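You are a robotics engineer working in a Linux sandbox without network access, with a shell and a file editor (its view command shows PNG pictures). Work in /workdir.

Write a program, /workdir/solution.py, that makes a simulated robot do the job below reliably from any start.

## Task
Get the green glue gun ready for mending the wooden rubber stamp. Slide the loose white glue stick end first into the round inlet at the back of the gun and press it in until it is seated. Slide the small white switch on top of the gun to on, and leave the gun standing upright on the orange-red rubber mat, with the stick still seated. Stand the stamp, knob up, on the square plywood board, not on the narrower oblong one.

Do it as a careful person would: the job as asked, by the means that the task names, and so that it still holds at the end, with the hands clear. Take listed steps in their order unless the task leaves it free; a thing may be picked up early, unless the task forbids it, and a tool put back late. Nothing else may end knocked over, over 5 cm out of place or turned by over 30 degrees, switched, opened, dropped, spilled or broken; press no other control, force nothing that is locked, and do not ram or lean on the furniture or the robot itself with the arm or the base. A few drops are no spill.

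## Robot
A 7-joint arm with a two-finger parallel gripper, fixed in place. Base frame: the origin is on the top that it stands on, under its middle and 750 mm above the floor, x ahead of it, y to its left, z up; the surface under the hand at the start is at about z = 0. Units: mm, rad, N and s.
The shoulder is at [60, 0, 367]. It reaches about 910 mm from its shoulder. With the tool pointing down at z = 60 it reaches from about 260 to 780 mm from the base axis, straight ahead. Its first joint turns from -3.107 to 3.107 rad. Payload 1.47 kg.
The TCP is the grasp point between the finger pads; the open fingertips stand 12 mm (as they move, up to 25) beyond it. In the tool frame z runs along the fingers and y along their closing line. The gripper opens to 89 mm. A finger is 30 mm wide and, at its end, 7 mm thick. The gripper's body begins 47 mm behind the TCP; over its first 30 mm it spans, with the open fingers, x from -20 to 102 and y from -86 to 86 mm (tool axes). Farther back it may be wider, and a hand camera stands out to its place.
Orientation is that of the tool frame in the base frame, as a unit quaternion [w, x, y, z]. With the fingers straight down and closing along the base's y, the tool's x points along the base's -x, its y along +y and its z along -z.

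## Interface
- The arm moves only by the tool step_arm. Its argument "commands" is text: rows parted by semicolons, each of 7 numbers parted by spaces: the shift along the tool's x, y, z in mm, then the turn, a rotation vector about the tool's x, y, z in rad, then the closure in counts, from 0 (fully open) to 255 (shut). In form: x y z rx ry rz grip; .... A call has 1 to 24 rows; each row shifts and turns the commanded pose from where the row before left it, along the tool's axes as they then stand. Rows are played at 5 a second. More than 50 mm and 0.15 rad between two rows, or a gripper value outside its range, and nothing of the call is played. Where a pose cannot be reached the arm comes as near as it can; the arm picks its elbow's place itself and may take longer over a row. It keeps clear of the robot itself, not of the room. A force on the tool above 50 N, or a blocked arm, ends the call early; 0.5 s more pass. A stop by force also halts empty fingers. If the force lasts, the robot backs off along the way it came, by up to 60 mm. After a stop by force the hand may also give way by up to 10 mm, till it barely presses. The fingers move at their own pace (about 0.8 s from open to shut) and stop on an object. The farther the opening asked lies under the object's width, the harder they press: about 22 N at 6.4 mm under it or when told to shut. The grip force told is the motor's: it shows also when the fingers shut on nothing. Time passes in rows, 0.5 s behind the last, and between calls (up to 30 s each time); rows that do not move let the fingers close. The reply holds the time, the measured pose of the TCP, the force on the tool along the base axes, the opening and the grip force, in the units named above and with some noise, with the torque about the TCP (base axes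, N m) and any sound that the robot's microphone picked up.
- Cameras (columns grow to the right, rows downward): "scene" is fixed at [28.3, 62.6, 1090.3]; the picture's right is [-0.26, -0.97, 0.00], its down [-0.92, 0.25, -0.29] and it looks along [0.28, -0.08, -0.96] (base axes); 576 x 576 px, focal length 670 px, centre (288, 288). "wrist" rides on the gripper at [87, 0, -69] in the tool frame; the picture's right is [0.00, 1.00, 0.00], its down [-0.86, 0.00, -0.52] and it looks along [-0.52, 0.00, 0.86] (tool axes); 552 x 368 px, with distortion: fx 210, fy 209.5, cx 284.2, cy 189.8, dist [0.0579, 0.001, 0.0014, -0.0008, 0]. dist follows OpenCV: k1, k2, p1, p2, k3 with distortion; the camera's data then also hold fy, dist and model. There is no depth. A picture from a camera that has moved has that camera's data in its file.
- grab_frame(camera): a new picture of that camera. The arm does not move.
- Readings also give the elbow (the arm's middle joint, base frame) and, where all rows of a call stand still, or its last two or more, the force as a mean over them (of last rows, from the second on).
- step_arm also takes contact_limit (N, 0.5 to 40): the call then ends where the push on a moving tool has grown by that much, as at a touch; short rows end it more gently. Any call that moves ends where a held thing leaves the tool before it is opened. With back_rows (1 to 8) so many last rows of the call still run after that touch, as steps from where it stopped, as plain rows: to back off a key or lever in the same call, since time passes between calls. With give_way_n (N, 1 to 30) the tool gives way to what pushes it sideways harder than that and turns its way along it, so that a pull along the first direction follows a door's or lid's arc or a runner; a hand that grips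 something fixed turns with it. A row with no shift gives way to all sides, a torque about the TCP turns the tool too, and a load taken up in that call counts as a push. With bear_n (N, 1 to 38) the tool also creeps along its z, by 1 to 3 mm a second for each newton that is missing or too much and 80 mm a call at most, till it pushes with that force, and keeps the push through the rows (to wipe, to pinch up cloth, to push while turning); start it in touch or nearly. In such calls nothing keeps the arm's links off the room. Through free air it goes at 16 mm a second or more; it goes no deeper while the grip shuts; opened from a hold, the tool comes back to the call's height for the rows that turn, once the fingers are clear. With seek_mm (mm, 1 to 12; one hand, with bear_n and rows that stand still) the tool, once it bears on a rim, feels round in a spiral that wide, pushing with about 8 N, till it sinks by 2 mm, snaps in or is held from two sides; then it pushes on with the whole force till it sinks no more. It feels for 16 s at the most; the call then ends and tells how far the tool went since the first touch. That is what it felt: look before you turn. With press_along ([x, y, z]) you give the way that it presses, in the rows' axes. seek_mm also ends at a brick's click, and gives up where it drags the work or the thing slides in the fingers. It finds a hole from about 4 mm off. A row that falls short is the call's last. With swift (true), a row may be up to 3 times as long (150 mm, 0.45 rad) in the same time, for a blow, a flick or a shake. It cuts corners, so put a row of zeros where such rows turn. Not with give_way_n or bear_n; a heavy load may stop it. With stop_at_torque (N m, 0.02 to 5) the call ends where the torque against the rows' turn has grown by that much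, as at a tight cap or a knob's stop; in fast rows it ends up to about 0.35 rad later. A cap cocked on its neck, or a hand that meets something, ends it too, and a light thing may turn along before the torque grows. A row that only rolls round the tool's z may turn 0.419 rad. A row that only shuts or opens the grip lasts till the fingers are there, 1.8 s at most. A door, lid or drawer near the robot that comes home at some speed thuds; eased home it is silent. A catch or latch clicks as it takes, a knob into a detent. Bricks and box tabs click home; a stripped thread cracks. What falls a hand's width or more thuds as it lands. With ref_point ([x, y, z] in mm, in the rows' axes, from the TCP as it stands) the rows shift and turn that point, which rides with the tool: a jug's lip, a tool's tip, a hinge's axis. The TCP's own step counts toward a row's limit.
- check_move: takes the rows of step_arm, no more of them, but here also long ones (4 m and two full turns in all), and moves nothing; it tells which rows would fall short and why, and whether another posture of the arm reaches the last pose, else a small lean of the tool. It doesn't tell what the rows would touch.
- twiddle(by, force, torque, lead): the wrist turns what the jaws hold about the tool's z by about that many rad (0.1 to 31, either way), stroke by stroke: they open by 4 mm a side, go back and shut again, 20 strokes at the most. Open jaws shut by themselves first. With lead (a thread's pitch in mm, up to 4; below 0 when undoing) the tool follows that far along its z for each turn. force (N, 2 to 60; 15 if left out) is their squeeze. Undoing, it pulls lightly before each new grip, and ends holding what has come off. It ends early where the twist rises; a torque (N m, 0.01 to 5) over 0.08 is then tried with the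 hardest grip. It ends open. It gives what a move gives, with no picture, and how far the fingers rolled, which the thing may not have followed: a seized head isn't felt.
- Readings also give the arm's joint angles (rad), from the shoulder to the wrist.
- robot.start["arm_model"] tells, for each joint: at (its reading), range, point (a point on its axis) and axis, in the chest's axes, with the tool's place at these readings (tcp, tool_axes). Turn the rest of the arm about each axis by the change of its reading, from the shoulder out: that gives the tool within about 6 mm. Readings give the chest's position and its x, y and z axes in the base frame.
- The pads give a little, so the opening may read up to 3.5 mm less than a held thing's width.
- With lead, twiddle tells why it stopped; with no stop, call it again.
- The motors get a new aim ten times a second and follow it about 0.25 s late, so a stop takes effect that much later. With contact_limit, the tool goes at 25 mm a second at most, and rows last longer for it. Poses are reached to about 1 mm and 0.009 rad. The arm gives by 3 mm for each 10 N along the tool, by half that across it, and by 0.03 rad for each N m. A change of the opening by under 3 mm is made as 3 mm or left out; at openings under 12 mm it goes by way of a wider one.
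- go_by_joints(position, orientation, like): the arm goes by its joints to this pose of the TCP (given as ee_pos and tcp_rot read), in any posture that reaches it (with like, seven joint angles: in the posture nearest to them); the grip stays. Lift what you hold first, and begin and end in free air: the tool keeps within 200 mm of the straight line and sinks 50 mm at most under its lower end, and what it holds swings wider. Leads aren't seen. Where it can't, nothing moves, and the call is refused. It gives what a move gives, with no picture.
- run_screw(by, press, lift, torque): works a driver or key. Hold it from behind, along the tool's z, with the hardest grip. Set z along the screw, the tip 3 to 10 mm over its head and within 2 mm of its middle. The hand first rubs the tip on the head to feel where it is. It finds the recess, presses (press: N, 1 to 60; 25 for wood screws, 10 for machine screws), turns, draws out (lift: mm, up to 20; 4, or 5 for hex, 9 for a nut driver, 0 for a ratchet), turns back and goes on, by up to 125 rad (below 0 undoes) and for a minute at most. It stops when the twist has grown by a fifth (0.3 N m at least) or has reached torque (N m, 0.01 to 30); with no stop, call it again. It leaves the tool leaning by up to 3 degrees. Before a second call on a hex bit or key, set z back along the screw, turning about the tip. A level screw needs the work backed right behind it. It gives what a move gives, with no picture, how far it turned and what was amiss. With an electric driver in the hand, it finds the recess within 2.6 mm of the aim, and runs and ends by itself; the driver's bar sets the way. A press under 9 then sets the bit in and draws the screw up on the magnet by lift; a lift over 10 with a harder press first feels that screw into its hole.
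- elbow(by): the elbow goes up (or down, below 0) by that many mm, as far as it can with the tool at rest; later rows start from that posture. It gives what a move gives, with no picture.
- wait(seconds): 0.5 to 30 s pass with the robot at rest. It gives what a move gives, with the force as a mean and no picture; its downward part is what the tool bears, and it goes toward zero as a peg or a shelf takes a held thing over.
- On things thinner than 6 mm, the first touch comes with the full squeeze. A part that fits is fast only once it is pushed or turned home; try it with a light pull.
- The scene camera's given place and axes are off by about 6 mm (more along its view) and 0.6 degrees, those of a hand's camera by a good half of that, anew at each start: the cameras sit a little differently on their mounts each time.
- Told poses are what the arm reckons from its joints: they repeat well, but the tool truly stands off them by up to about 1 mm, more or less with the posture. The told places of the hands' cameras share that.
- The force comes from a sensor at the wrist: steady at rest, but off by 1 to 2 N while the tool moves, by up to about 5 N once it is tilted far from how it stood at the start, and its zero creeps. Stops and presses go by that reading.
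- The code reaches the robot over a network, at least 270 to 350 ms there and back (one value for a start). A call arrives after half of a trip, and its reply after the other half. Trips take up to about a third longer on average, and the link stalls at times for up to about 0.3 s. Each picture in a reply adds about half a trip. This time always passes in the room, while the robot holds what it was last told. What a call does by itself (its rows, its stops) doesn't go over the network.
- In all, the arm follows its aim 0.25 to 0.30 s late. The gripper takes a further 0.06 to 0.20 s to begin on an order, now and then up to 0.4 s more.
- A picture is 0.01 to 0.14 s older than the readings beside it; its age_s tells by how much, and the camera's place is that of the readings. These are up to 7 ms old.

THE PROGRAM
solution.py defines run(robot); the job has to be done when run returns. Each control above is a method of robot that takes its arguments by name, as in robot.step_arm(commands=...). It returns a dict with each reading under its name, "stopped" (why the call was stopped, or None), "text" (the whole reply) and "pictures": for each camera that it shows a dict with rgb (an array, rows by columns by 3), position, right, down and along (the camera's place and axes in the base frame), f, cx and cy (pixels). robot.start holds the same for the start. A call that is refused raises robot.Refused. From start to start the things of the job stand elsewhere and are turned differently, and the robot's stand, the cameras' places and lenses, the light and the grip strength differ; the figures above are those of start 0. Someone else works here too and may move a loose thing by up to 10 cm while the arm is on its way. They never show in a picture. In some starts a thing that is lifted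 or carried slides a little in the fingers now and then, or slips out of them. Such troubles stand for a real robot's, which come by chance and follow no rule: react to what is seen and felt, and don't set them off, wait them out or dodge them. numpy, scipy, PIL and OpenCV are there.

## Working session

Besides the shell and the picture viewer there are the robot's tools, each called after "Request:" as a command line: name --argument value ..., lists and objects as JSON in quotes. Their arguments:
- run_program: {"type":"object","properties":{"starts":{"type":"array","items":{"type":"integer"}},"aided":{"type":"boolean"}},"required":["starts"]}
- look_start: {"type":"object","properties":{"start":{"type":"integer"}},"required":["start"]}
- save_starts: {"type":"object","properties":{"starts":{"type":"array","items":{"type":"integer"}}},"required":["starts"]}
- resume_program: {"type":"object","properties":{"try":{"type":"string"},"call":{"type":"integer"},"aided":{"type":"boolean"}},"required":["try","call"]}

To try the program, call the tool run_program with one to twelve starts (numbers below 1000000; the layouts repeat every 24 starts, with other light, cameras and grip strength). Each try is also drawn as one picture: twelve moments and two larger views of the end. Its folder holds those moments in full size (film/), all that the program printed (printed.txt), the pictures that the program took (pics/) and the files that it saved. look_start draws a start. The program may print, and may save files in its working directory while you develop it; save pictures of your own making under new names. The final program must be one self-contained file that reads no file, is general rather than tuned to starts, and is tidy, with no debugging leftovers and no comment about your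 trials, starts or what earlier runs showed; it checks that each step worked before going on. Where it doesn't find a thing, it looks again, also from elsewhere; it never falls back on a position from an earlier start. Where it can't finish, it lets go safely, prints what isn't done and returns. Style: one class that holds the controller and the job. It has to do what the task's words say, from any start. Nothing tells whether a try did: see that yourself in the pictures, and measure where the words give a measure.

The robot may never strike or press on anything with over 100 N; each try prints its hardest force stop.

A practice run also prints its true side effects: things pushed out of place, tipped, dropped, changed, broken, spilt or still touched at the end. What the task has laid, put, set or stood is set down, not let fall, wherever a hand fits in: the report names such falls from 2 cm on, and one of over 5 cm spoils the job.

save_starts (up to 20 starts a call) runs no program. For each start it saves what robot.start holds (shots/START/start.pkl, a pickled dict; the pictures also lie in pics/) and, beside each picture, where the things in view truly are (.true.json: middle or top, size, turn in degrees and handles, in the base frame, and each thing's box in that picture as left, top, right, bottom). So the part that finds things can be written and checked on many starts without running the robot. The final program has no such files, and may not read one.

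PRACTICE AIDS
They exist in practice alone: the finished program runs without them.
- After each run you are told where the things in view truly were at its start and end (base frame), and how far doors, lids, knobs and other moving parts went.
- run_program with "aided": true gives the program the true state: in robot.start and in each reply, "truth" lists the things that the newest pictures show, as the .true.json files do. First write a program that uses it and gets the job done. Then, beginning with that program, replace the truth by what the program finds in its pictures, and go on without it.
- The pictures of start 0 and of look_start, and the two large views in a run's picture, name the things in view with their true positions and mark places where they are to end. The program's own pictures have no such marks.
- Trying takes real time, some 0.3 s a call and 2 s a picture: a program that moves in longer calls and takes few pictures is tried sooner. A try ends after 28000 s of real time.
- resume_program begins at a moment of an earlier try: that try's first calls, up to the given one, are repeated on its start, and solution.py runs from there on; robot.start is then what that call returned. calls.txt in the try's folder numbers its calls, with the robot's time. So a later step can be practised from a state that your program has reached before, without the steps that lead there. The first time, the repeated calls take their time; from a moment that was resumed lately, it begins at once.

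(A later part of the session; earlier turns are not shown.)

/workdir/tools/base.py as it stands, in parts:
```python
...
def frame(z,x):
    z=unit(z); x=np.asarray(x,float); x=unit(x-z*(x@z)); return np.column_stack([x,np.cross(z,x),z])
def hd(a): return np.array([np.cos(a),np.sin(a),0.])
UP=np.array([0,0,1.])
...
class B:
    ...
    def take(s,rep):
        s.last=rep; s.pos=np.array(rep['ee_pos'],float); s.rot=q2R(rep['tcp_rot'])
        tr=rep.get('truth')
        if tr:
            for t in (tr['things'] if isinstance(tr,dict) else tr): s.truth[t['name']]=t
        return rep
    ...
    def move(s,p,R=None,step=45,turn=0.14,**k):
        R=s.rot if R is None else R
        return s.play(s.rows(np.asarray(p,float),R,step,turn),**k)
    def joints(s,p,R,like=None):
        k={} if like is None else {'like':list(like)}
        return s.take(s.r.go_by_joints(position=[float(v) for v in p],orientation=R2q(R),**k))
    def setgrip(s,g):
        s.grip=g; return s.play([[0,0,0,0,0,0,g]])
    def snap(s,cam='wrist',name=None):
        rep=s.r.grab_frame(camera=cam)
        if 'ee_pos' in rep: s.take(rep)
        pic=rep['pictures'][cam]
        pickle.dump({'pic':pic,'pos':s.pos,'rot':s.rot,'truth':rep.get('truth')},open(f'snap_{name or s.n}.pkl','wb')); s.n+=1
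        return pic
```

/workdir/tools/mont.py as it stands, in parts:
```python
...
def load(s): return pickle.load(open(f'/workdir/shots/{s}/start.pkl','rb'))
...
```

Request:
run_program --starts '[10]' --aided true

```text
start 10: the program ran to its end; ended at 39 s after 23 calls; force stops 0; side effects: none; picture: runs/003_start10/film.png
truly, at the start (base frame, mm): hot melt stick middle [318.0, 78.0, 5.0], turned -135.0 degrees; glue gun inlet top [429.0, -96.0, 95.0], turned -76.0 degrees; glue gun switch middle [442.0, -130.0, 117.0], slid to 0.0 (shut 0.0, open 9.0); rubber stamp middle [187.0, 323.0, 38.0], turned 84.0 degrees; plywood coaster blank middle [436.0, 97.0, 3.0], turned 51.0 degrees; glue gun middle [422.0, -78.0, 56.0], turned 111.0 degrees; iron rest top [232.0, -204.0, 6.0], turned -134.0 degrees; dryer switch middle [647.0, 53.0, 58.0], slid to 0.0 (shut 0.0, open 9.0); glue drip tile middle [503.0, 8.0, 3.0], turned 49.0 degrees
truly, at the end (base frame, mm): hot melt stick middle [318.0, 78.0, 5.0], turned -135.0 degrees; glue gun inlet top [429.0, -96.0, 95.0], turned -76.0 degrees; glue gun switch middle [442.0, -130.0, 117.0], slid to 0.0 (shut 0.0, open 9.0); rubber stamp middle [187.0, 323.0, 38.0], turned 84.0 degrees; plywood coaster blank middle [436.0, 97.0, 3.0], turned 51.0 degrees; glue gun middle [422.0, -78.0, 56.0], turned 111.0 degrees; iron rest top [232.0, -204.0, 6.0], turned -134.0 degrees; glue gun trigger middle [427.0, -89.0, 56.0], slid to -0.0 (shut 0.0, open 13.0); glue drip tile middle [503.0, 8.0, 3.0], turned 49.0 degrees; dryer switch middle [647.0, 53.0, 58.0], slid to 0.0 (shut 0.0, open 9.0); craft dryer middle [665.0, 71.0, 27.0], turned 45.0 degrees; flat paste brush middle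 [547.0, 301.0, 87.0], turned 45.0 degrees; silicone iron rest middle [232.0, -204.0, 3.0], turned -134.0 degrees; brush pot middle [566.0, 283.0, 40.0], turned 45.0 degrees; blank gift card middle [332.0, 403.0, 0.0], its own corners [[324.0, 329.0, 0.0], [400.0, 431.0, 0.0], [340.0, 477.0, 0.0], [263.0, 375.0, 0.0]], 100% lying open; plywood offcut middle [470.0, 399.0, 2.0], turned 131.0 degrees
truly, parts that move: glue gun switch slides from 0 (shut) to 9 (open) mm: 0 at the start, 0 to 0 on the way, 0 at the end; dryer switch slides from 0 (shut) to 9 (open) mm: 0 at the start, 0 to 0 on the way, 0 at the end; glue pump slides from 0 (shut) to 13 (open) mm: -0 at the start, -0 to -0 on the way, -0 at the end; glue gun trigger slides from 0 (shut) to 13 (open) mm: -0 at the start, -0 to -0 on the way, -0 at the end
 0.0 rad; no clear posture reaches the last pose from here)', 'truth': [{'name': 'hot melt stick', 'centre': [318.0, 78.0, 5.0], 'size': [11.0, 11.0, 100.0], 'yaw': -135.0, 'tilt': 90, 'foot_top_z': [-1.0, 12.0]}, {'name': 'glue gun inlet', 'top': [429.0, -96.0, 95.0], 'size': [13.0, 13.0], 'yaw': -76.0}, {'name': 'glue gun switch', 'centre': [442.0, -130.0, 117.0], 'handles': [[442.0, -130.0, 119.0]], 'moves': 'slides', 'axis': [-0.36, 0.93, 0.0], 'now': 0.0, 'shut_open': [0.0, 9.0]}, {'name': 'rubber stamp', 'centre': [187.0, 323.0, 38.0], 'size': [64.0, 30.0, 76.0], 'yaw': 84.0, 'tilt': 0, 'foot_top_z': [0.0, 76.0]}, {'name': 'plywood coaster blank', 'centre': [436.0, 97.0, 3.0], 'size': [95.0, 95.0, 5.0], 'yaw': 51.0, 'tilt': 0, 'foot_top_z': [0.0, 5.0]}, {'name': 'glue gun', 'centre': [422.0, -78.0, 56.0], 'size': [178.0, 66.0, 114.0], 'yaw': 111.0, 'tilt': 0, 'foot_top_z': [-1.0, 113.0]}, {'name': 'iron rest', 'top': [232.0, -204.0, 6.0], 'size':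 [120.0, 240.0], 'yaw': -134.0}, {'name': 'glue gun trigger', 'centre': [427.0, -89.0, 56.0], 'handles': [[425.0, -85.0, 50.0]], 'moves': 'slides', 'axis': [0.36, -0.93, 0.0], 'now': -0.0, 'shut_open': [0.0, 13.0]}, {'name': 'glue drip tile', 'centre': [503.0, 8.0, 3.0], 'size': [70.0, 70.0, 5.0], 'yaw': 49.0, 'tilt': 0, 'foot_top_z': [0.0, 5.0]}, {'name': 'dryer switch', 'centre': [647.0, 53.0, 58.0], 'handles': [[647.0, 53.0, 60.0]], 'moves': 'slides', 'axis': [0.71, 0.71, 0.0], 'now': 0.0, 'shut_open': [0.0, 9.0]}, {'name': 'craft dryer', 'centre': [665.0, 71.0, 27.0], 'size': [180.0, 50.0, 54.0], 'yaw': 45.0, 'tilt': 0, 'foot_top_z': [0.0, 54.0]}, {'name': 'flat paste brush', 'centre': [547.0, 301.0, 87.0], 'size': [16.0, 12.0, 190.0], 'yaw': 45.0, 'tilt': 33, 'foot_top_z': [4.0, 170.0]}, {'name': 'silicone iron rest', 'centre': [232.0, -204.0, 3.0], 'size': [130.0, 250.0, 6.0], 'yaw': -134.0, 'tilt': 0, 'foot_top_z': [0.0, 6.0]}, {'name': 'brush pot', 'centre': [566.0, 283.0, 40.0], 'size': [66.0, 66.0, 80.0], 'yaw': 45.0, 'tilt': 0, 'foot_top_z': [0.0, 80.0]}, {'name': 'blank gift card', 'centre': [332.0, 403.0, 0.0], 'corners': [[340.0, 477.0, 0.0], [263.0, 375.0, 0.0], [324.0, 329.0, 0.0], [400.0, 431.0, 0.0]], 'top_z': 1.0, 'own_corners': [[324.0, 329.0, 0.0], [400.0, 431.0, 0.0], [340.0, 477.0, 0.0], [263.0, 375.0, 0.0]], 'lies_open': 1.0}, {'name': 'plywood offcut', 'centre': [470.0, 399.0, 2.0], 'size': [100.0, 60.0, 3.0], 'yaw': 131.0, 'tilt': 0, 'foot_top_z': [0.0, 3.0]}], 'pictures': {}}
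taken
```

```bash
cd /workdir; ls -R runs/003_start10 | head -70; cut -c1-400 runs/003_start10/printed.txt | head -60; cat runs/003_start10/calls.txt | cut -c1-200
```

```text
runs/003_start10:
calls.txt
film
film.png
pics
printed.txt
snap_back.pkl
snap_front.pkl
snap_left.pkl
snap_right.pkl
snap_top.pkl
solution.py

runs/003_start10/film:
00_0s.png
01_8s.png
02_8s.png
03_14s.png
04_22s.png
05_22s.png
06_29s.png
07_29s.png
08_36s.png
09_39s.png
10_39s.png
11_39s.png

runs/003_start10/pics:
000_scene.json
000_scene.png
000_wrist.json
000_wrist.png
006_wrist.json
006_wrist.png
011_wrist.json
011_wrist.png
016_wrist.json
016_wrist.png
021_wrist.json
021_wrist.png
026_wrist.json
026_wrist.png
028_scene.json
028_scene.png
dict_keys(['stopped', 'text', 'time', 'ee_pos', 'tcp_rot', 'ft_force', 'ft_torque', 'opening', 'finger_force', 'joint angles', 'elbow', 'chest position', 'chest axes', 'truth', 'pictures', 'arm_model'])
<class 'list'>
time: 1.0
ee_pos: [461.6, 16.0, 417.6]
tcp_rot: [0.0, 0.001, 1.0, 0.0]
ft_force: [0.0, 0.3, -0.2]
ft_torque: [-0.03, 0.0, 0.02]
opening: 88.8
finger_force: 0.0
joint angles: [1.436, -0.689, -1.023, 2.014, -0.576, 1.539, -2.585]
elbow: [82.0, -170.1, 610.1]
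joints allow a turn about the tool's z of: [6.109, -1.047]
chest position: [-0.0, 0.1, 367.1]
chest axes: [[1.0, 0.0, 0.0], [0.0, 1.0, 0.0], [0.0, 0.0, 1.0]]
dict_keys(['stopped', 'text', 'time', 'ee_pos', 'tcp_rot', 'ft_force', 'ft_torque', 'opening', 'finger_force', 'joint angles', 'elbow', "joints allow a turn about the tool's z of", 'chest position', 'chest axes', 'truth', 'pictures']) []
top [408.09568193 -41.77801303 211.957     ] [ 0.18527623 -0.48266108 -0.856     ] [ 0.30676296 -0.79914485  0.517     ]
[-0.714, -0.387, 0.848, 2.779, -0.48, 0.532, 1.724] [-0.19568193 -0.12198697 -0.157     ]
right [494.27721928 -50.25537497 138.08829152] [-0.49892428 -0.19151909 -0.8452337 ] [ 0.78909363  0.30290467 -0.53442025]
[-0.325, 0.611, 0.361, 1.808, -0.393, 1.339, -0.124] [-0.47721928  0.75537497 -0.18829152]
left [ 349.72278072 -105.74462503  138.08829152] [ 0.49892428  0.19151909 -0.8452337 ] [-0.78909363 -0.30290467 -0.53442025]
[-1.37, -0.826, 0.843, 2.955, 1.395, 1.059, 1.213] [-0.12278072  0.74462503 80.41170848]
back [ 467.00948785 -195.2537246   153.20446457] [-0.16772324  0.43693397 -0.88373221] [ 0.3167013  -0.82503509 -0.46801964]
[-0.929, 0.517, 0.389, 1.915, 0.112, 1.14, 0.588] [ 0.09051215 -0.2462754   0.49553543]
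front [374.58056375  45.53185483 138.63933723] [ 0.16772324 -0.43693397 -0.88373221] [-0.3167013   0.82503509 -0.46801964]
[0.571, -0.03, -0.211, 2.74, -0.916, 0.646, -0.77] [ 0.11943625 -0.43185483  0.56066277]
{'stopped': None, 'text': 'would fall short: row 2 (row 2: the arm is stretched; short by 301.0 mm and 0.0 rad; no clear posture reaches the last pose from here)', 'would fall short': 'row 2 (row 2: the arm is stretched; short by 301.0 mm and 0.0 rad; no clear posture reaches the last pose from here)', 'truth': [{'name': 'hot melt stick', 'centre': [318.0, 78.0, 5.0], 'size': [11.0, 11.0, 100.0], 
taken
1 1.0 s step_arm
2 2.4 s step_arm
3 8.0 s go_by_joints
4 9.4 s step_arm
5 9.8 s grab_frame
6 11.4 s step_arm
7 14.3 s go_by_joints
8 16.1 s step_arm
9 16.5 s grab_frame
10 18.4 s step_arm
11 21.8 s go_by_joints
12 24.1 s step_arm
13 24.5 s grab_frame
14 26.0 s step_arm
15 28.6 s go_by_joints
16 30.3 s step_arm
17 30.6 s grab_frame
18 32.6 s step_arm
19 35.7 s go_by_joints
20 37.4 s step_arm
21 37.8 s grab_frame
22 38.3 s check_move
23 38.7 s grab_frame
```

View /workdir/runs/003_start10/film.png

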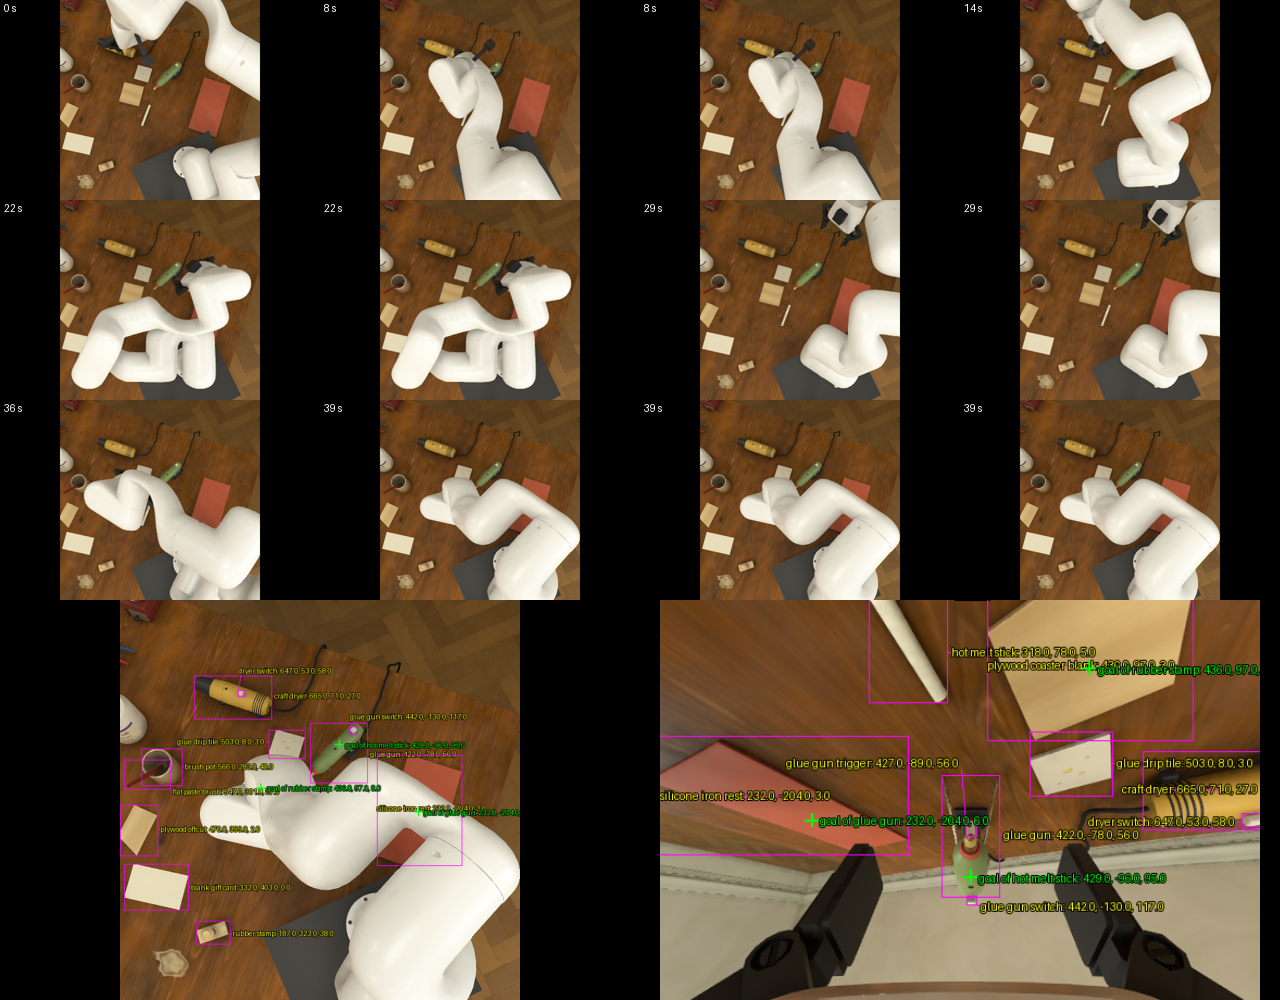

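```bash
cd /workdir; cat > tools/grid.py <<'E'
import sys,cv2,numpy as np
# grid.py out cols scale files...
out,cols,sc=sys.argv[1],int(sys.argv[2]),float(sys.argv[3])
ims=[]
for f in sys.argv[4:]:
    im=cv2.imread(f); im=cv2.resize(im,None,fx=sc,fy=sc,interpolation=cv2.INTER_CUBIC if sc>1 else cv2.INTER_AREA)
    cv2.putText(im,'/'.join(f.split('/')[-3::2]),(3,14),0,0.45,(0,255,255),1); ims.append(im)
h=max(i.shape[0] for i in ims); w=max(i.shape[1] for i in ims)
rows=(len(ims)+cols-1)//cols
M=np.zeros((rows*h,cols*w,3),np.uint8)
for k,i in enumerate(ims): M[k//cols*h:k//cols*h+i.shape[0],k%cols*w:k%cols*w+i.shape[1]]=i
cv2.imwrite(out,M)
E
P=runs/003_start10/pics; python3 tools/grid.py tmp/a.png 2 1.6 $P/006_wrist.png $P/011_wrist.png $P/016_wrist.png $P/021_wrist.png
```

```text
(no output)
```

View /workdir/tmp/a.png

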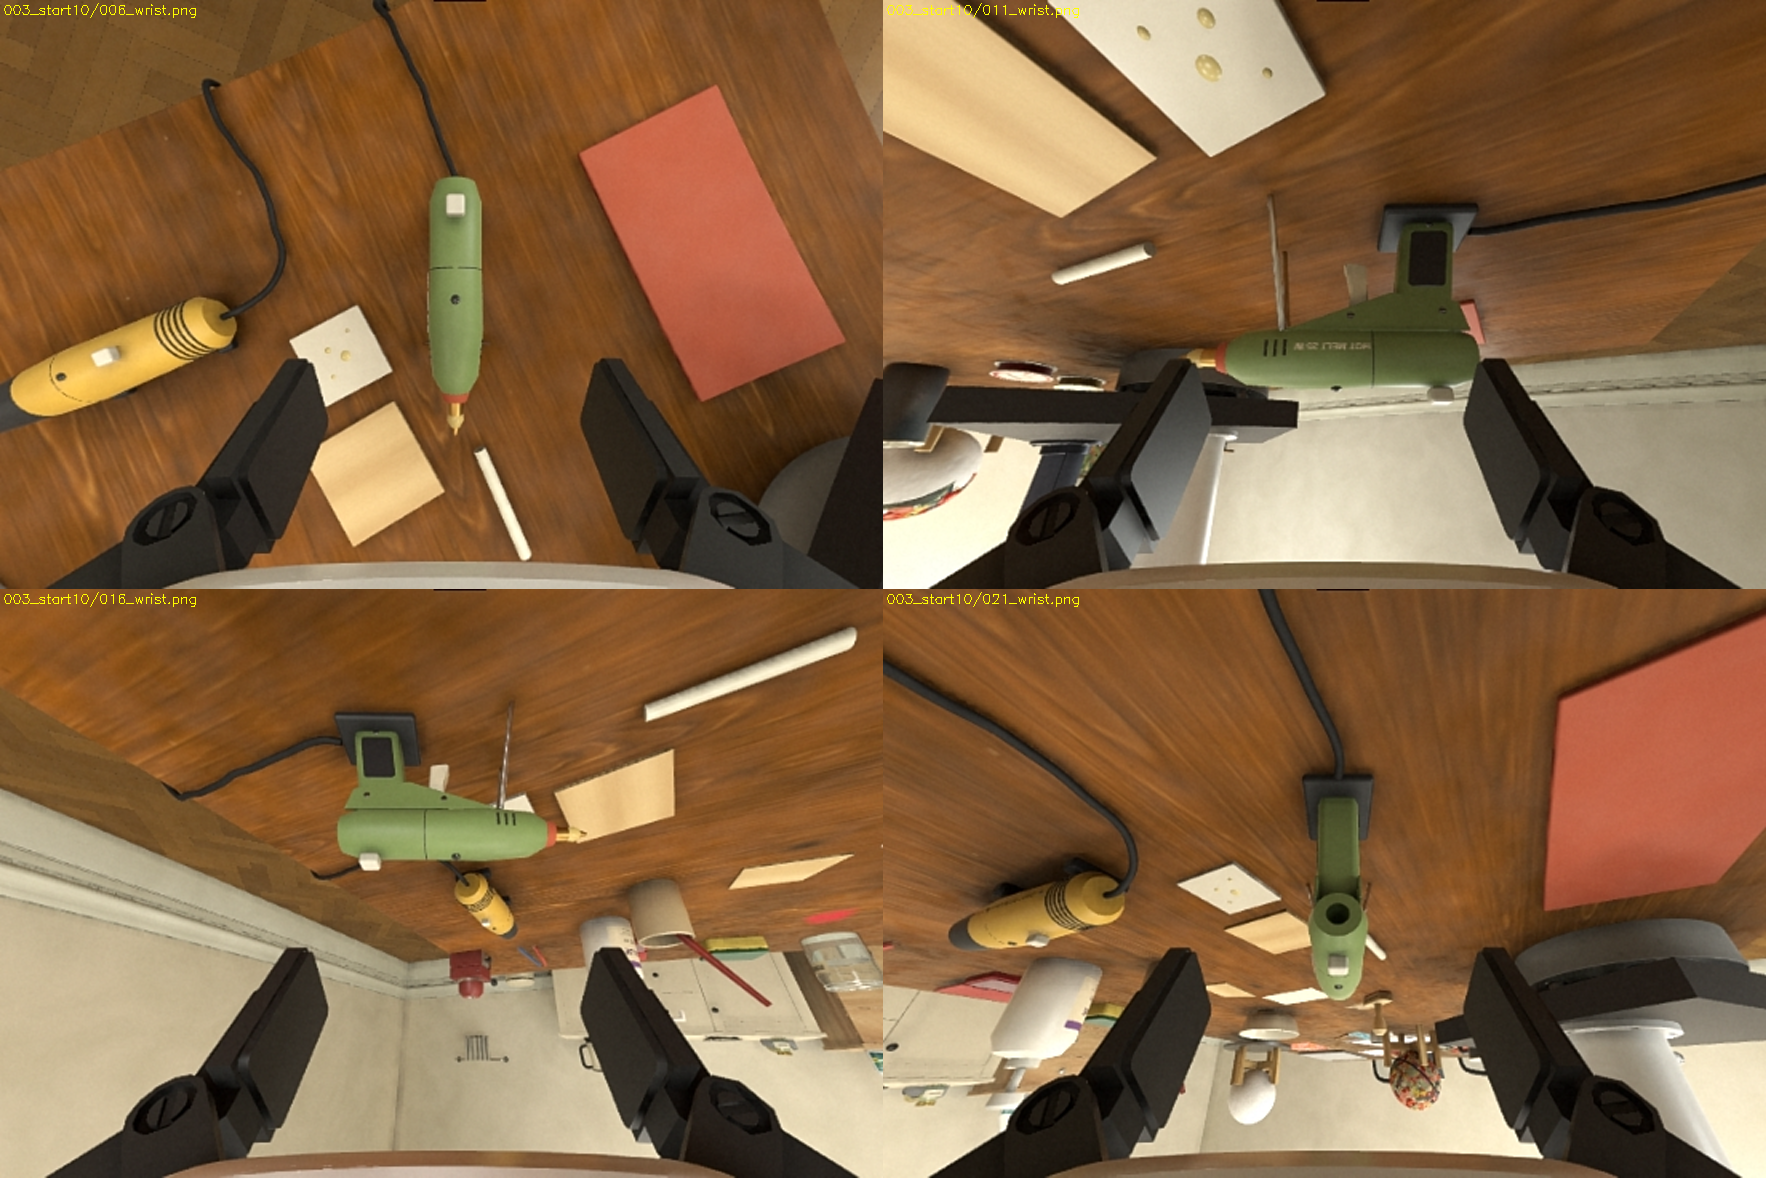

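```bash
cd /workdir; cat > tools/geo.py <<'E'
import numpy as np, cv2, pickle
def project(pic,P):
    P=np.asarray(P,float); d=P-np.asarray(pic['position'])
    z=d@np.asarray(pic['along']); x=d@np.asarray(pic['right'])/z; y=d@np.asarray(pic['down'])/z
    if 'dist' in pic:
        k1,k2,p1,p2,k3=pic['dist']; r2=x*x+y*y; g=1+r2*(k1+r2*(k2+r2*k3))
        x,y=x*g+2*p1*x*y+p2*(r2+2*x*x),y*g+p1*(r2+2*y*y)+2*p2*x*y
    u=pic['f']*x+pic['cx']; v=pic.get('fy',pic['f'])*y+pic['cy']
    return np.stack([np.where(z>1,u,-1e4),np.where(z>1,v,-1e4)],-1)
def rect(pic,o,a,b,ra,rb,s,grid=10,off=0.0):
    A,Bv=np.meshgrid(np.arange(ra[0],ra[1],1/s),np.arange(rb[1],rb[0],-1/s))
    P=o+A[...,None]*a+Bv[...,None]*b
    uv=(project(pic,P)+off).astype(np.float32)
    im=cv2.remap(pic['rgb'][...,::-1].copy(),uv[...,0],uv[...,1],cv2.INTER_CUBIC)
    if grid:
        ov=im.copy()
        for x in range(int(np.ceil(ra[0]/grid))*grid,int(ra[1]),grid):
            X=int((x-ra[0])*s); cv2.line(ov,(X,0),(X,im.shape[0]),(255,255,0),1)
            if x%(2*grid)==0: cv2.putText(im,str(x),(X+1,12),0,0.4,(0,255,255),1); cv2.putText(ov,str(x),(X+1,12),0,0.4,(0,255,255),1)
        for y in range(int(np.ceil(rb[0]/grid))*grid,int(rb[1]),grid):
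            Y=int((rb[1]-y)*s); cv2.line(ov,(0,Y),(im.shape[1],Y),(255,255,0),1)
            if y%(2*grid)==0: cv2.putText(im,str(y),(0,Y-1),0,0.4,(0,255,255),1); cv2.putText(ov,str(y),(0,Y-1),0,0.4,(0,255,255),1)
        im=cv2.addWeighted(im,0.75,ov,0.25,0)
    return im
E
python3 - <<'E'
import sys; sys.path.insert(0,'tools')
from geo import *
L=lambda n: pickle.load(open(f'runs/003_start10/snap_{n}.pkl','rb'))['pic']
c=np.array([422,-78,0.]); a=np.radians(111); f=np.array([np.cos(a),np.sin(a),0]); U=np.array([0,0,1.]); l=np.cross(U,f)
s=4
i1=rect(L('right'),c,f,U,(-110,110),(-10,135),s)
i2=rect(L('left'),c,f,U,(-110,110),(-10,135),s)
i3=rect(L('top'),c+95*U,f,l,(-110,110),(-72.5,72.5),s)
i4=rect(L('back'),c-72*f,l,U,(-55,55),(60,132.5),8)
cv2.imwrite('tmp/a.png',np.vstack([np.hstack([i1,i2]),np.hstack([i3,i4])]))
E
```

```text
(no output)
```

View /workdir/tmp/a.png

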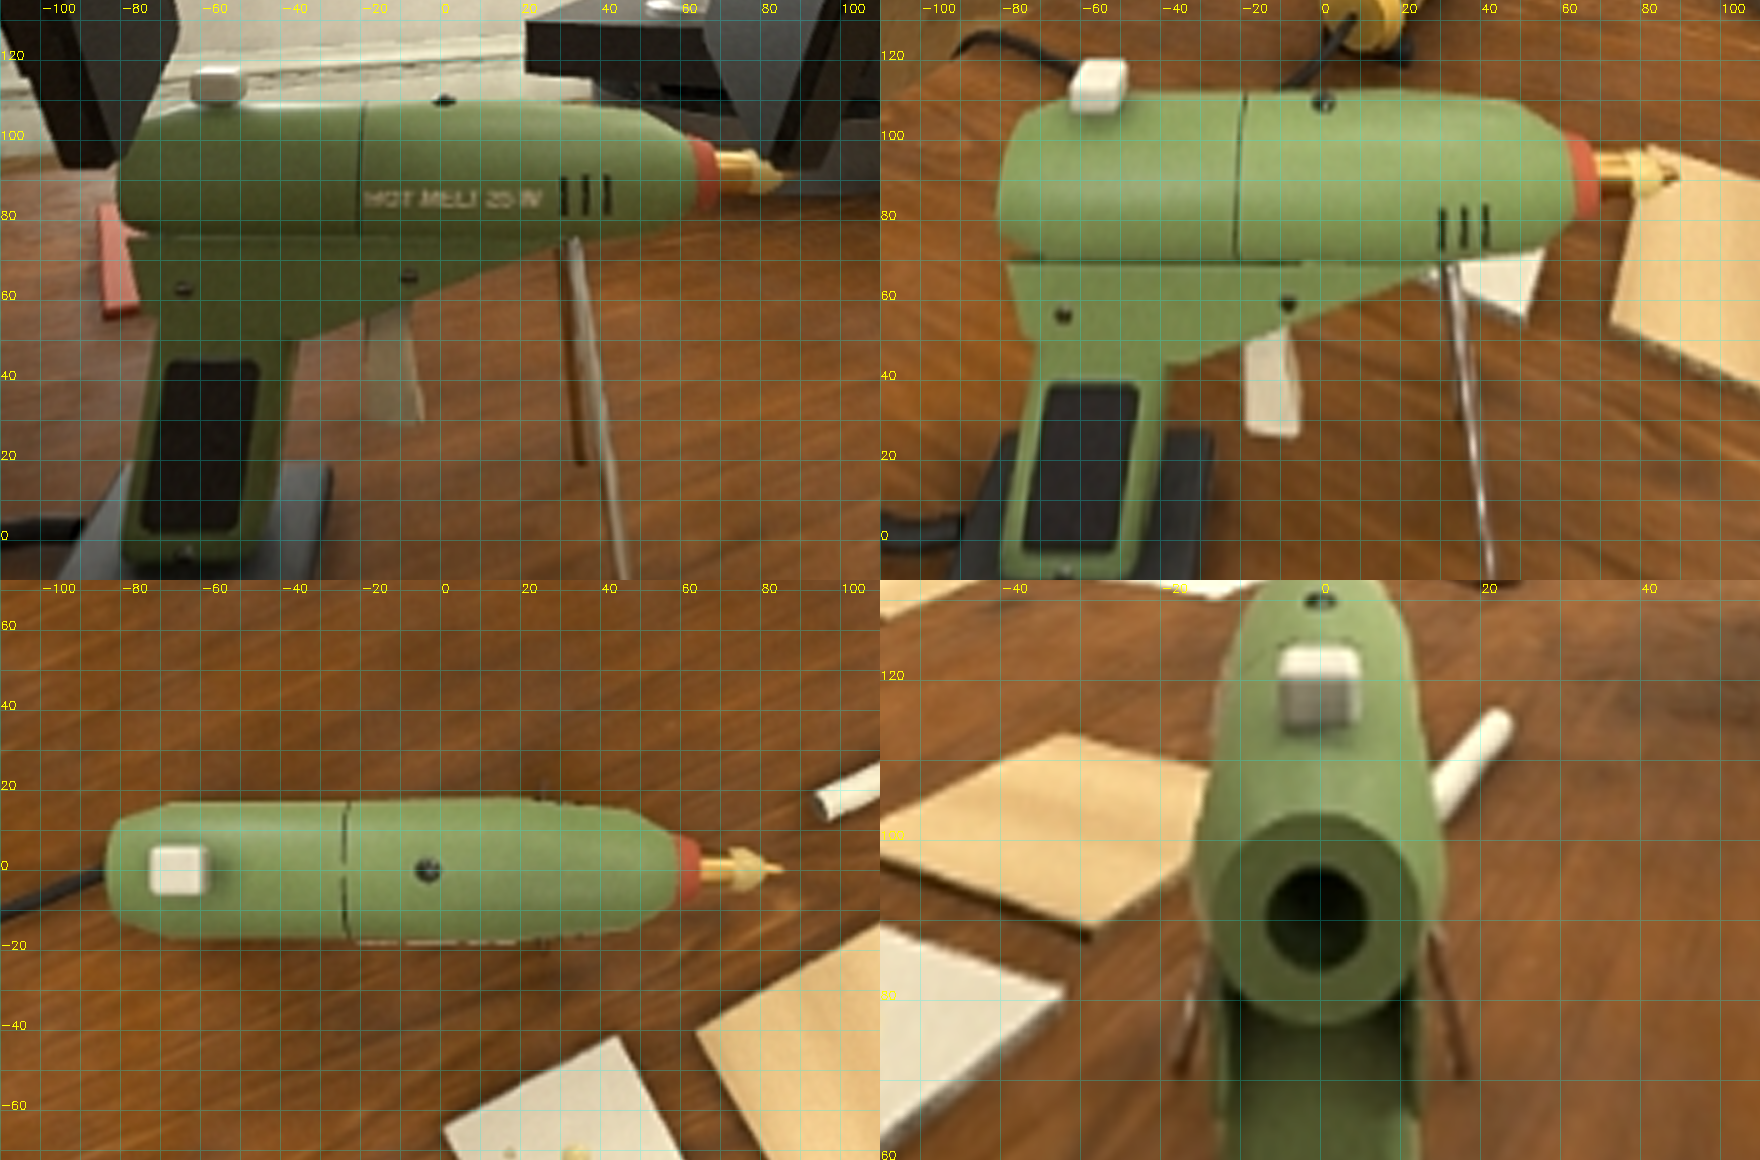

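```bash
cd /workdir; cat > tools/exp2.py <<'E'
def run(robot):
    b=B(robot)
    def show(t):
        r=b.last; print(t,np.round(b.pos,1),'F',r['ft_force'],'T',r['ft_torque'],'op',r['opening'],r['finger_force'],r['stopped'],[l for l in r['text'].split('\n') if 'sound' in l or 'heard' in l])
    g=b.truth['glue gun']; c=np.array(g['centre']); f=hd(np.radians(g['yaw'])); l=np.cross(UP,f)
    inlet=np.array(b.truth['glue gun inlet']['top'])
    st=b.truth['hot melt stick']; sc=np.array(st['centre']); sd=hd(np.radians(st['yaw']))
    if sd@f<0: sd=-sd
    R=frame(-UP,sd); gp=sc-35*sd
    free=gp-60*sd
    b.joints([*free[:2],200],R)
    for gr in (0,100,170,220,255):
        b.setgrip(gr); b.move([*free[:2],32]); b.move([*free[:2],0],step=3,contact_limit=3); show(f'touch {gr}'); print(b.last['text']) if gr==0 else 0
        b.take(robot.wait(seconds=0.5)); show('  rest')
        b.move([*free[:2],45])
    tip=b.pos[2]
    b.setgrip(170)
    b.move([*gp[:2],80]); b.snap(name='pre'); b.move([*gp[:2],26]); b.snap(name='pre2'); b.setgrip(255); show('grip'); b.snap(name='grip')
    b.move([*gp[:2],200]); b.snap(name='lift'); show('lift')
    R=frame(-UP,f)
    def at(d,dz=0): 
        p=inlet-f*(60+85-d); p[2]=95+26-5.5+dz; return p
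    b.move(at(-30,85),R); b.snap(name='above')
    b.move(at(-10),R); b.move(at(-10),R); b.snap(name='front'); show('front')
    for d in list(range(-4,72,4)):
        b.move(at(d),R,step=2); b.take(robot.wait(seconds=0.5)); show(f'd={d}')
        b.snap(name=f'd{d}'); 
        b.snap('scene',name='s')
        print('    ',b.truth['glue gun'],b.truth['hot melt stick'])
        if np.linalg.norm(b.last['ft_force'])>25: break
    b.setgrip(150); b.move(b.pos+[0,0,100]); b.snap(name='end')
E
cat tools/base.py tools/exp2.py > solution.py
```

```text
(no output)
```

Request:
run_program --starts '[10]' --aided true

```text
start 10: the program ran to its end; ended at 137 s after 119 calls; force stops 1, the hardest at 50 N; side effects: none; picture: runs/004_start10/film.png
truly, at the start (base frame, mm): hot melt stick middle [318.0, 78.0, 5.0], turned -135.0 degrees; glue gun inlet top [429.0, -96.0, 95.0], turned -76.0 degrees; glue gun switch middle [442.0, -130.0, 117.0], slid to 0.0 (shut 0.0, open 9.0); rubber stamp middle [187.0, 323.0, 38.0], turned 84.0 degrees; plywood coaster blank middle [436.0, 97.0, 3.0], turned 51.0 degrees; glue gun middle [422.0, -78.0, 56.0], turned 111.0 degrees; iron rest top [232.0, -204.0, 6.0], turned -134.0 degrees; dryer switch middle [647.0, 53.0, 58.0], slid to 0.0 (shut 0.0, open 9.0); glue drip tile middle [503.0, 8.0, 3.0], turned 49.0 degrees
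truly, at the end (base frame, mm): hot melt stick middle [312.0, 25.0, 5.0], turned 36.0 degrees; glue gun inlet top [429.0, -96.0, 95.0], turned -76.0 degrees; glue gun switch middle [442.0, -130.0, 117.0], slid to 0.0 (shut 0.0, open 9.0); rubber stamp middle [187.0, 323.0, 38.0], turned 84.0 degrees; plywood coaster blank middle [436.0, 97.0, 3.0], turned 51.0 degrees; glue gun middle [422.0, -78.0, 56.0], turned 111.0 degrees; iron rest top [232.0, -204.0, 6.0], turned -134.0 degrees; glue drip tile middle [503.0, 8.0, 3.0], turned 49.0 degrees; silicone iron rest middle [232.0, -204.0, 3.0], turned -134.0 degrees; dryer switch middle [647.0, 53.0, 58.0], slid to 0.0 (shut 0.0, open 9.0); craft dryer middle [665.0, 71.0, 27.0], turned 45.0 degrees
truly, parts that move: glue gun switch slides from 0 (shut) to 9 (open) mm: 0 at the start, 0 to 0 on the way, 0 at the end; dryer switch slides from 0 (shut) to 9 (open) mm: 0 at the start, 0 to 0 on the way, 0 at the end
  {'name': 'glue gun', 'centre': [422.0, -78.0, 56.0], 'size': [178.0, 66.0, 114.0], 'yaw': 111.0, 'tilt': 0, 'foot_top_z': [-1.0, 113.0]} {'name': 'hot melt stick', 'centre': [312.0, 25.0, 5.0], 'size': [11.0, 11.0, 100.0], 'yaw': 36.0, 'tilt': 90, 'foot_top_z': [-1.0, 12.0]}
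d=48 [ 463.5 -186.2  115.8] F [0.0, -0.1, -0.3] T [0.04, 0.0, 0.01] op 0.0 22.5 None []
     {'name': 'glue gun', 'centre': [422.0, -78.0, 56.0], 'size': [178.0, 66.0, 114.0], 'yaw': 111.0, 'tilt': 0, 'foot_top_z': [-1.0, 113.0]} {'name': 'hot melt stick', 'centre': [312.0, 25.0, 5.0], 'size': [11.0, 11.0, 100.0], 'yaw': 36.0, 'tilt': 90, 'foot_top_z': [-1.0, 12.0]}
d=52 [ 462.4 -182.9  115.5] F [0.0, -0.3, -0.2] T [0.05, 0.0, 0.02] op 0.0 23.3 None []
     {'name': 'glue gun', 'centre': [422.0, -78.0, 56.0], 'size': [178.0, 66.0, 114.0], 'yaw': 111.0, 'tilt': 0, 'foot_top_z': [-1.0, 113.0]} {'name': 'hot melt stick', 'centre': [312.0, 25.0, 5.0], 'size': [11.0, 11.0, 100.0], 'yaw': 36.0, 'tilt': 90, 'foot_top_z': [-1.0, 12.0]}
d=56 [ 460.7 -178.8  115.3] F [0.2, -0.2, -0.4] T [0.04, 0.03, 0.01] op 0.0 22.3 None []
     {'name': 'glue gun', 'centre': [422.0, -78.0, 56.0], 'size': [178.0, 66.0, 114.0], 'yaw': 111.0, 'tilt': 0, 'foot_top_z': [-1.0, 113.0]} {'name': 'hot melt stick', 'centre': [312.0, 25.0, 5.0], 'size': [11.0, 11.0, 100.0], 'yaw': 36.0, 'tilt': 90, 'foot_top_z': [-1.0, 12.0]}
d=60 [ 459.7 -175.8  115.1] F [0.2, -0.1, -0.2] T [0.03, 0.03, 0.02] op 0.0 22.7 None []
     {'name': 'glue gun', 'centre': [422.0, -78.0, 56.0], 'size': [178.0, 66.0, 114.0], 'yaw': 111.0, 'tilt': 0, 'foot_top_z': [-1.0, 113.0]} {'name': 'hot melt stick', 'centre': [312.0, 25.0, 5.0], 'size': [11.0, 11.0, 100.0], 'yaw': 36.0, 'tilt': 90, 'foot_top_z': [-1.0, 12.0]}
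d=64 [ 458.2 -171.8  116.1] F [-0.3, -0.1, -0.1] T [0.02, -0.06, 0.02] op 0.0 22.7 None []
     {'name': 'glue gun', 'centre': [422.0, -78.0, 56.0], 'size': [178.0, 66.0, 114.0], 'yaw': 111.0, 'tilt': 0, 'foot_top_z': [-1.0, 113.0]} {'name': 'hot melt stick', 'centre': [312.0, 25.0, 5.0], 'size': [11.0, 11.0, 100.0], 'yaw': 36.0, 'tilt': 90, 'foot_top_z': [-1.0, 12.0]}
d=68 [ 456.6 -168.2  114.8] F [-0.1, -0.3, -0.1] T [0.06, -0.01, 0.02] op 0.0 23.0 None []
     {'name': 'glue gun', 'centre': [422.0, -78.0, 56.0], 'size': [178.0, 66.0, 114.0], 'yaw': 111.0, 'tilt': 0, 'foot_top_z': [-1.0, 113.0]} {'name': 'hot melt stick', 'centre': [312.0, 25.0, 5.0], 'size': [11.0, 11.0, 100.0], 'yaw': 36.0, 'tilt': 90, 'foot_top_z': [-1.0, 12.0]}
```

```bash
cd /workdir; grep -v "^  *{" runs/004_start10/printed.txt | cut -c1-260 | head -50; P=runs/004_start10/pics; python3 tools/grid.py tmp/a.png 3 1 $(ls $P/*wrist.png | head -6)
```

```text
STOP stopped in row 9: the force on the tool changed by as much as was asked; the commanded pose now lies on the row's line, as far along as the tool got
touch 0 [251.5   9.6  12.5] F [-0.1, 0.0, 1.4] T [-0.07, 0.04, 0.0] op 88.8 0.0 stopped in row 9: the force on the tool changed by as much as was asked; the commanded pose now lies on the row's line, as far along as the tool got []
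time: 10.0
ee_pos: [251.5, 9.6, 12.5]
tcp_rot: [-0.001, 0.924, 0.382, 0.001]
ft_force: [-0.1, 0.0, 1.4]
ft_torque: [-0.07, 0.04, 0.0]
opening: 88.8
finger_force: 0.0
joint angles: [1.581, -0.86, -2.204, 2.897, -1.997, 0.735, 0.504]
elbow: [105.1, -242.1, 535.1]
joints allow a turn about the tool's z of: [3.142, -4.538]
chest position: [-0.0, 0.1, 367.1]
chest axes: [[1.0, 0.0, 0.0], [0.0, 1.0, 0.0], [0.0, 0.0, 1.0]]
stopped in row 9: the force on the tool changed by as much as was asked; the commanded pose now lies on the row's line, as far along as the tool got
  rest [251.1  10.9  12.5] F [0.4, -0.1, 0.5] T [-0.02, 0.03, 0.02] op 88.8 0.2 None []
STOP stopped in row 5: the force on the tool changed by as much as was asked; the commanded pose now lies on the row's line, as far along as the tool got
touch 100 [251.4  10.7  22.4] F [-0.3, 0.0, 0.8] T [-0.04, 0.01, 0.0] op 54.1 0.3 stopped in row 5: the force on the tool changed by as much as was asked; the commanded pose now lies on the row's line, as far along as the tool got []
  rest [251.4  10.7  22.4] F [-0.3, -0.2, 0.5] T [-0.02, 0.0, 0.0] op 54.1 0.4 None []
STOP stopped in row 4: the force on the tool changed by as much as was asked; the commanded pose now lies on the row's line, as far along as the tool got
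touch 170 [250.7  10.3  25. ] F [-0.3, -0.4, 1.1] T [0.03, 0.0, 0.0] op 29.9 0.0 stopped in row 4: the force on the tool changed by as much as was asked; the commanded pose now lies on the row's line, as far along as the tool got []
  rest [250.9  11.1  25.2] F [-0.3, -0.1, 0.4] T [0.02, -0.04, 0.01] op 29.9 0.1 None []
STOP stopped in row 4: the force on the tool changed by as much as was asked; the commanded pose now lies on the row's line, as far along as the tool got
touch 220 [251.4  10.1  25.4] F [0.1, -0.2, 0.3] T [0.02, 0.03, 0.02] op 12.0 0.0 stopped in row 4: the force on the tool changed by as much as was asked; the commanded pose now lies on the row's line, as far along as the tool got []
  rest [251.4  10.2  25.4] F [0.3, -0.3, 0.2] T [0.03, 0.05, 0.02] op 12.0 0.4 None []
STOP stopped in row 5: the force on the tool changed by as much as was asked; the commanded pose now lies on the row's line, as far along as the tool got
touch 255 [251.3  10.5  24.5] F [0.1, -0.8, 0.6] T [0.07, 0.0, 0.02] op 0.0 22.4 stopped in row 5: the force on the tool changed by as much as was asked; the commanded pose now lies on the row's line, as far along as the tool got []
  rest [251.2  10.6  24.5] F [0.2, -0.5, 0.4] T [0.05, 0.01, 0.01] op 0.0 22.7 None []
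STOP stopped in row 2: the force on the tool passed its limit at 50 N (the readings are from after the stop); the commanded pose is now the measured one
grip [294.   52.5  34.9] F [-0.4, 0.0, 1.0] T [0.08, 0.04, 0.01] op 0.0 22.7 None []
lift [293.6  52.7 200.5] F [0.1, -0.3, -0.4] T [0.02, 0.01, 0.01] op 0.0 22.7 None []
front [ 485.3 -240.9  116.1] F [0.1, -0.4, -0.3] T [0.07, 0.01, 0.0] op 0.0 22.4 None []
d=-4 [ 481.9 -234.9  115.8] F [-0.2, -0.4, -0.2] T [0.07, -0.04, 0.01] op 0.0 22.3 None []
d=0 [ 481.4 -231.6  115.3] F [0.0, -0.5, 0.0] T [0.09, 0.0, 0.03] op 0.0 22.5 None []
d=4 [ 479.2 -227.6  115.4] F [0.0, -0.3, -0.5] T [0.06, 0.0, 0.02] op 0.0 22.8 None []
d=8 [ 478.6 -223.9  115.3] F [-0.3, -0.3, -0.2] T [0.05, -0.04, 0.01] op 0.0 22.5 None []
d=12 [ 476.4 -219.8  116.4] F [0.0, -0.4, -0.3] T [0.07, -0.01, 0.02] op 0.0 21.8 None []
d=16 [ 475.4 -217.1  115.1] F [-0.1, -0.3, -0.3] T [0.06, -0.02, 0.01] op 0.0 22.3 None []
d=20 [ 474.  -212.4  115.2] F [0.3, -0.4, -0.2] T [0.06, 0.05, 0.02] op 0.0 22.6 None []
d=24 [ 472.1 -209.   116.3] F [0.0, -0.3, -0.4] T [0.06, -0.01, 0.02] op 0.0 22.9 None []
d=28 [ 471.3 -204.7  114.7] F [0.0, -0.3, -0.3] T [0.04, 0.01, 0.02] op 0.0 23.2 None []
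d=32 [ 469.2 -201.7  115.9] F [0.1, -0.1, -0.6] T [0.04, 0.02, 0.02] op 0.0 22.6 None []
d=36 [ 467.7 -198.1  115.7] F [-0.2, 0.0, -0.1] T [0.01, -0.04, 0.03] op 0.0 22.7 None []
d=40 [ 467.4 -194.   114.7] F [0.3, -0.4, -0.1] T [0.07, 0.04, 0.01] op 0.0 22.9 None []
d=44 [ 465.3 -190.3  115.9] F [0.1, -0.3, -0.2] T [0.06, 0.02, 0.02] op 0.0 22.5 None []
d=48 [ 463.5 -186.2  115.8] F [0.0, -0.1, -0.3] T [0.04, 0.0, 0.01] op 0.0 22.5 None []
d=52 [ 462.4 -182.9  115.5] F [0.0, -0.3, -0.2] T [0.05, 0.0, 0.02] op 0.0 23.3 None []
d=56 [ 460.7 -178.8  115.3] F [0.2, -0.2, -0.4] T [0.04, 0.03, 0.01] op 0.0 22.3 None []
d=60 [ 459.7 -175.8  115.1] F [0.2, -0.1, -0.2] T [0.03, 0.03, 0.02] op 0.0 22.7 None []
d=64 [ 458.2 -171.8  116.1] F [-0.3, -0.1, -0.1] T [0.02, -0.06, 0.02] op 0.0 22.7 None []
```

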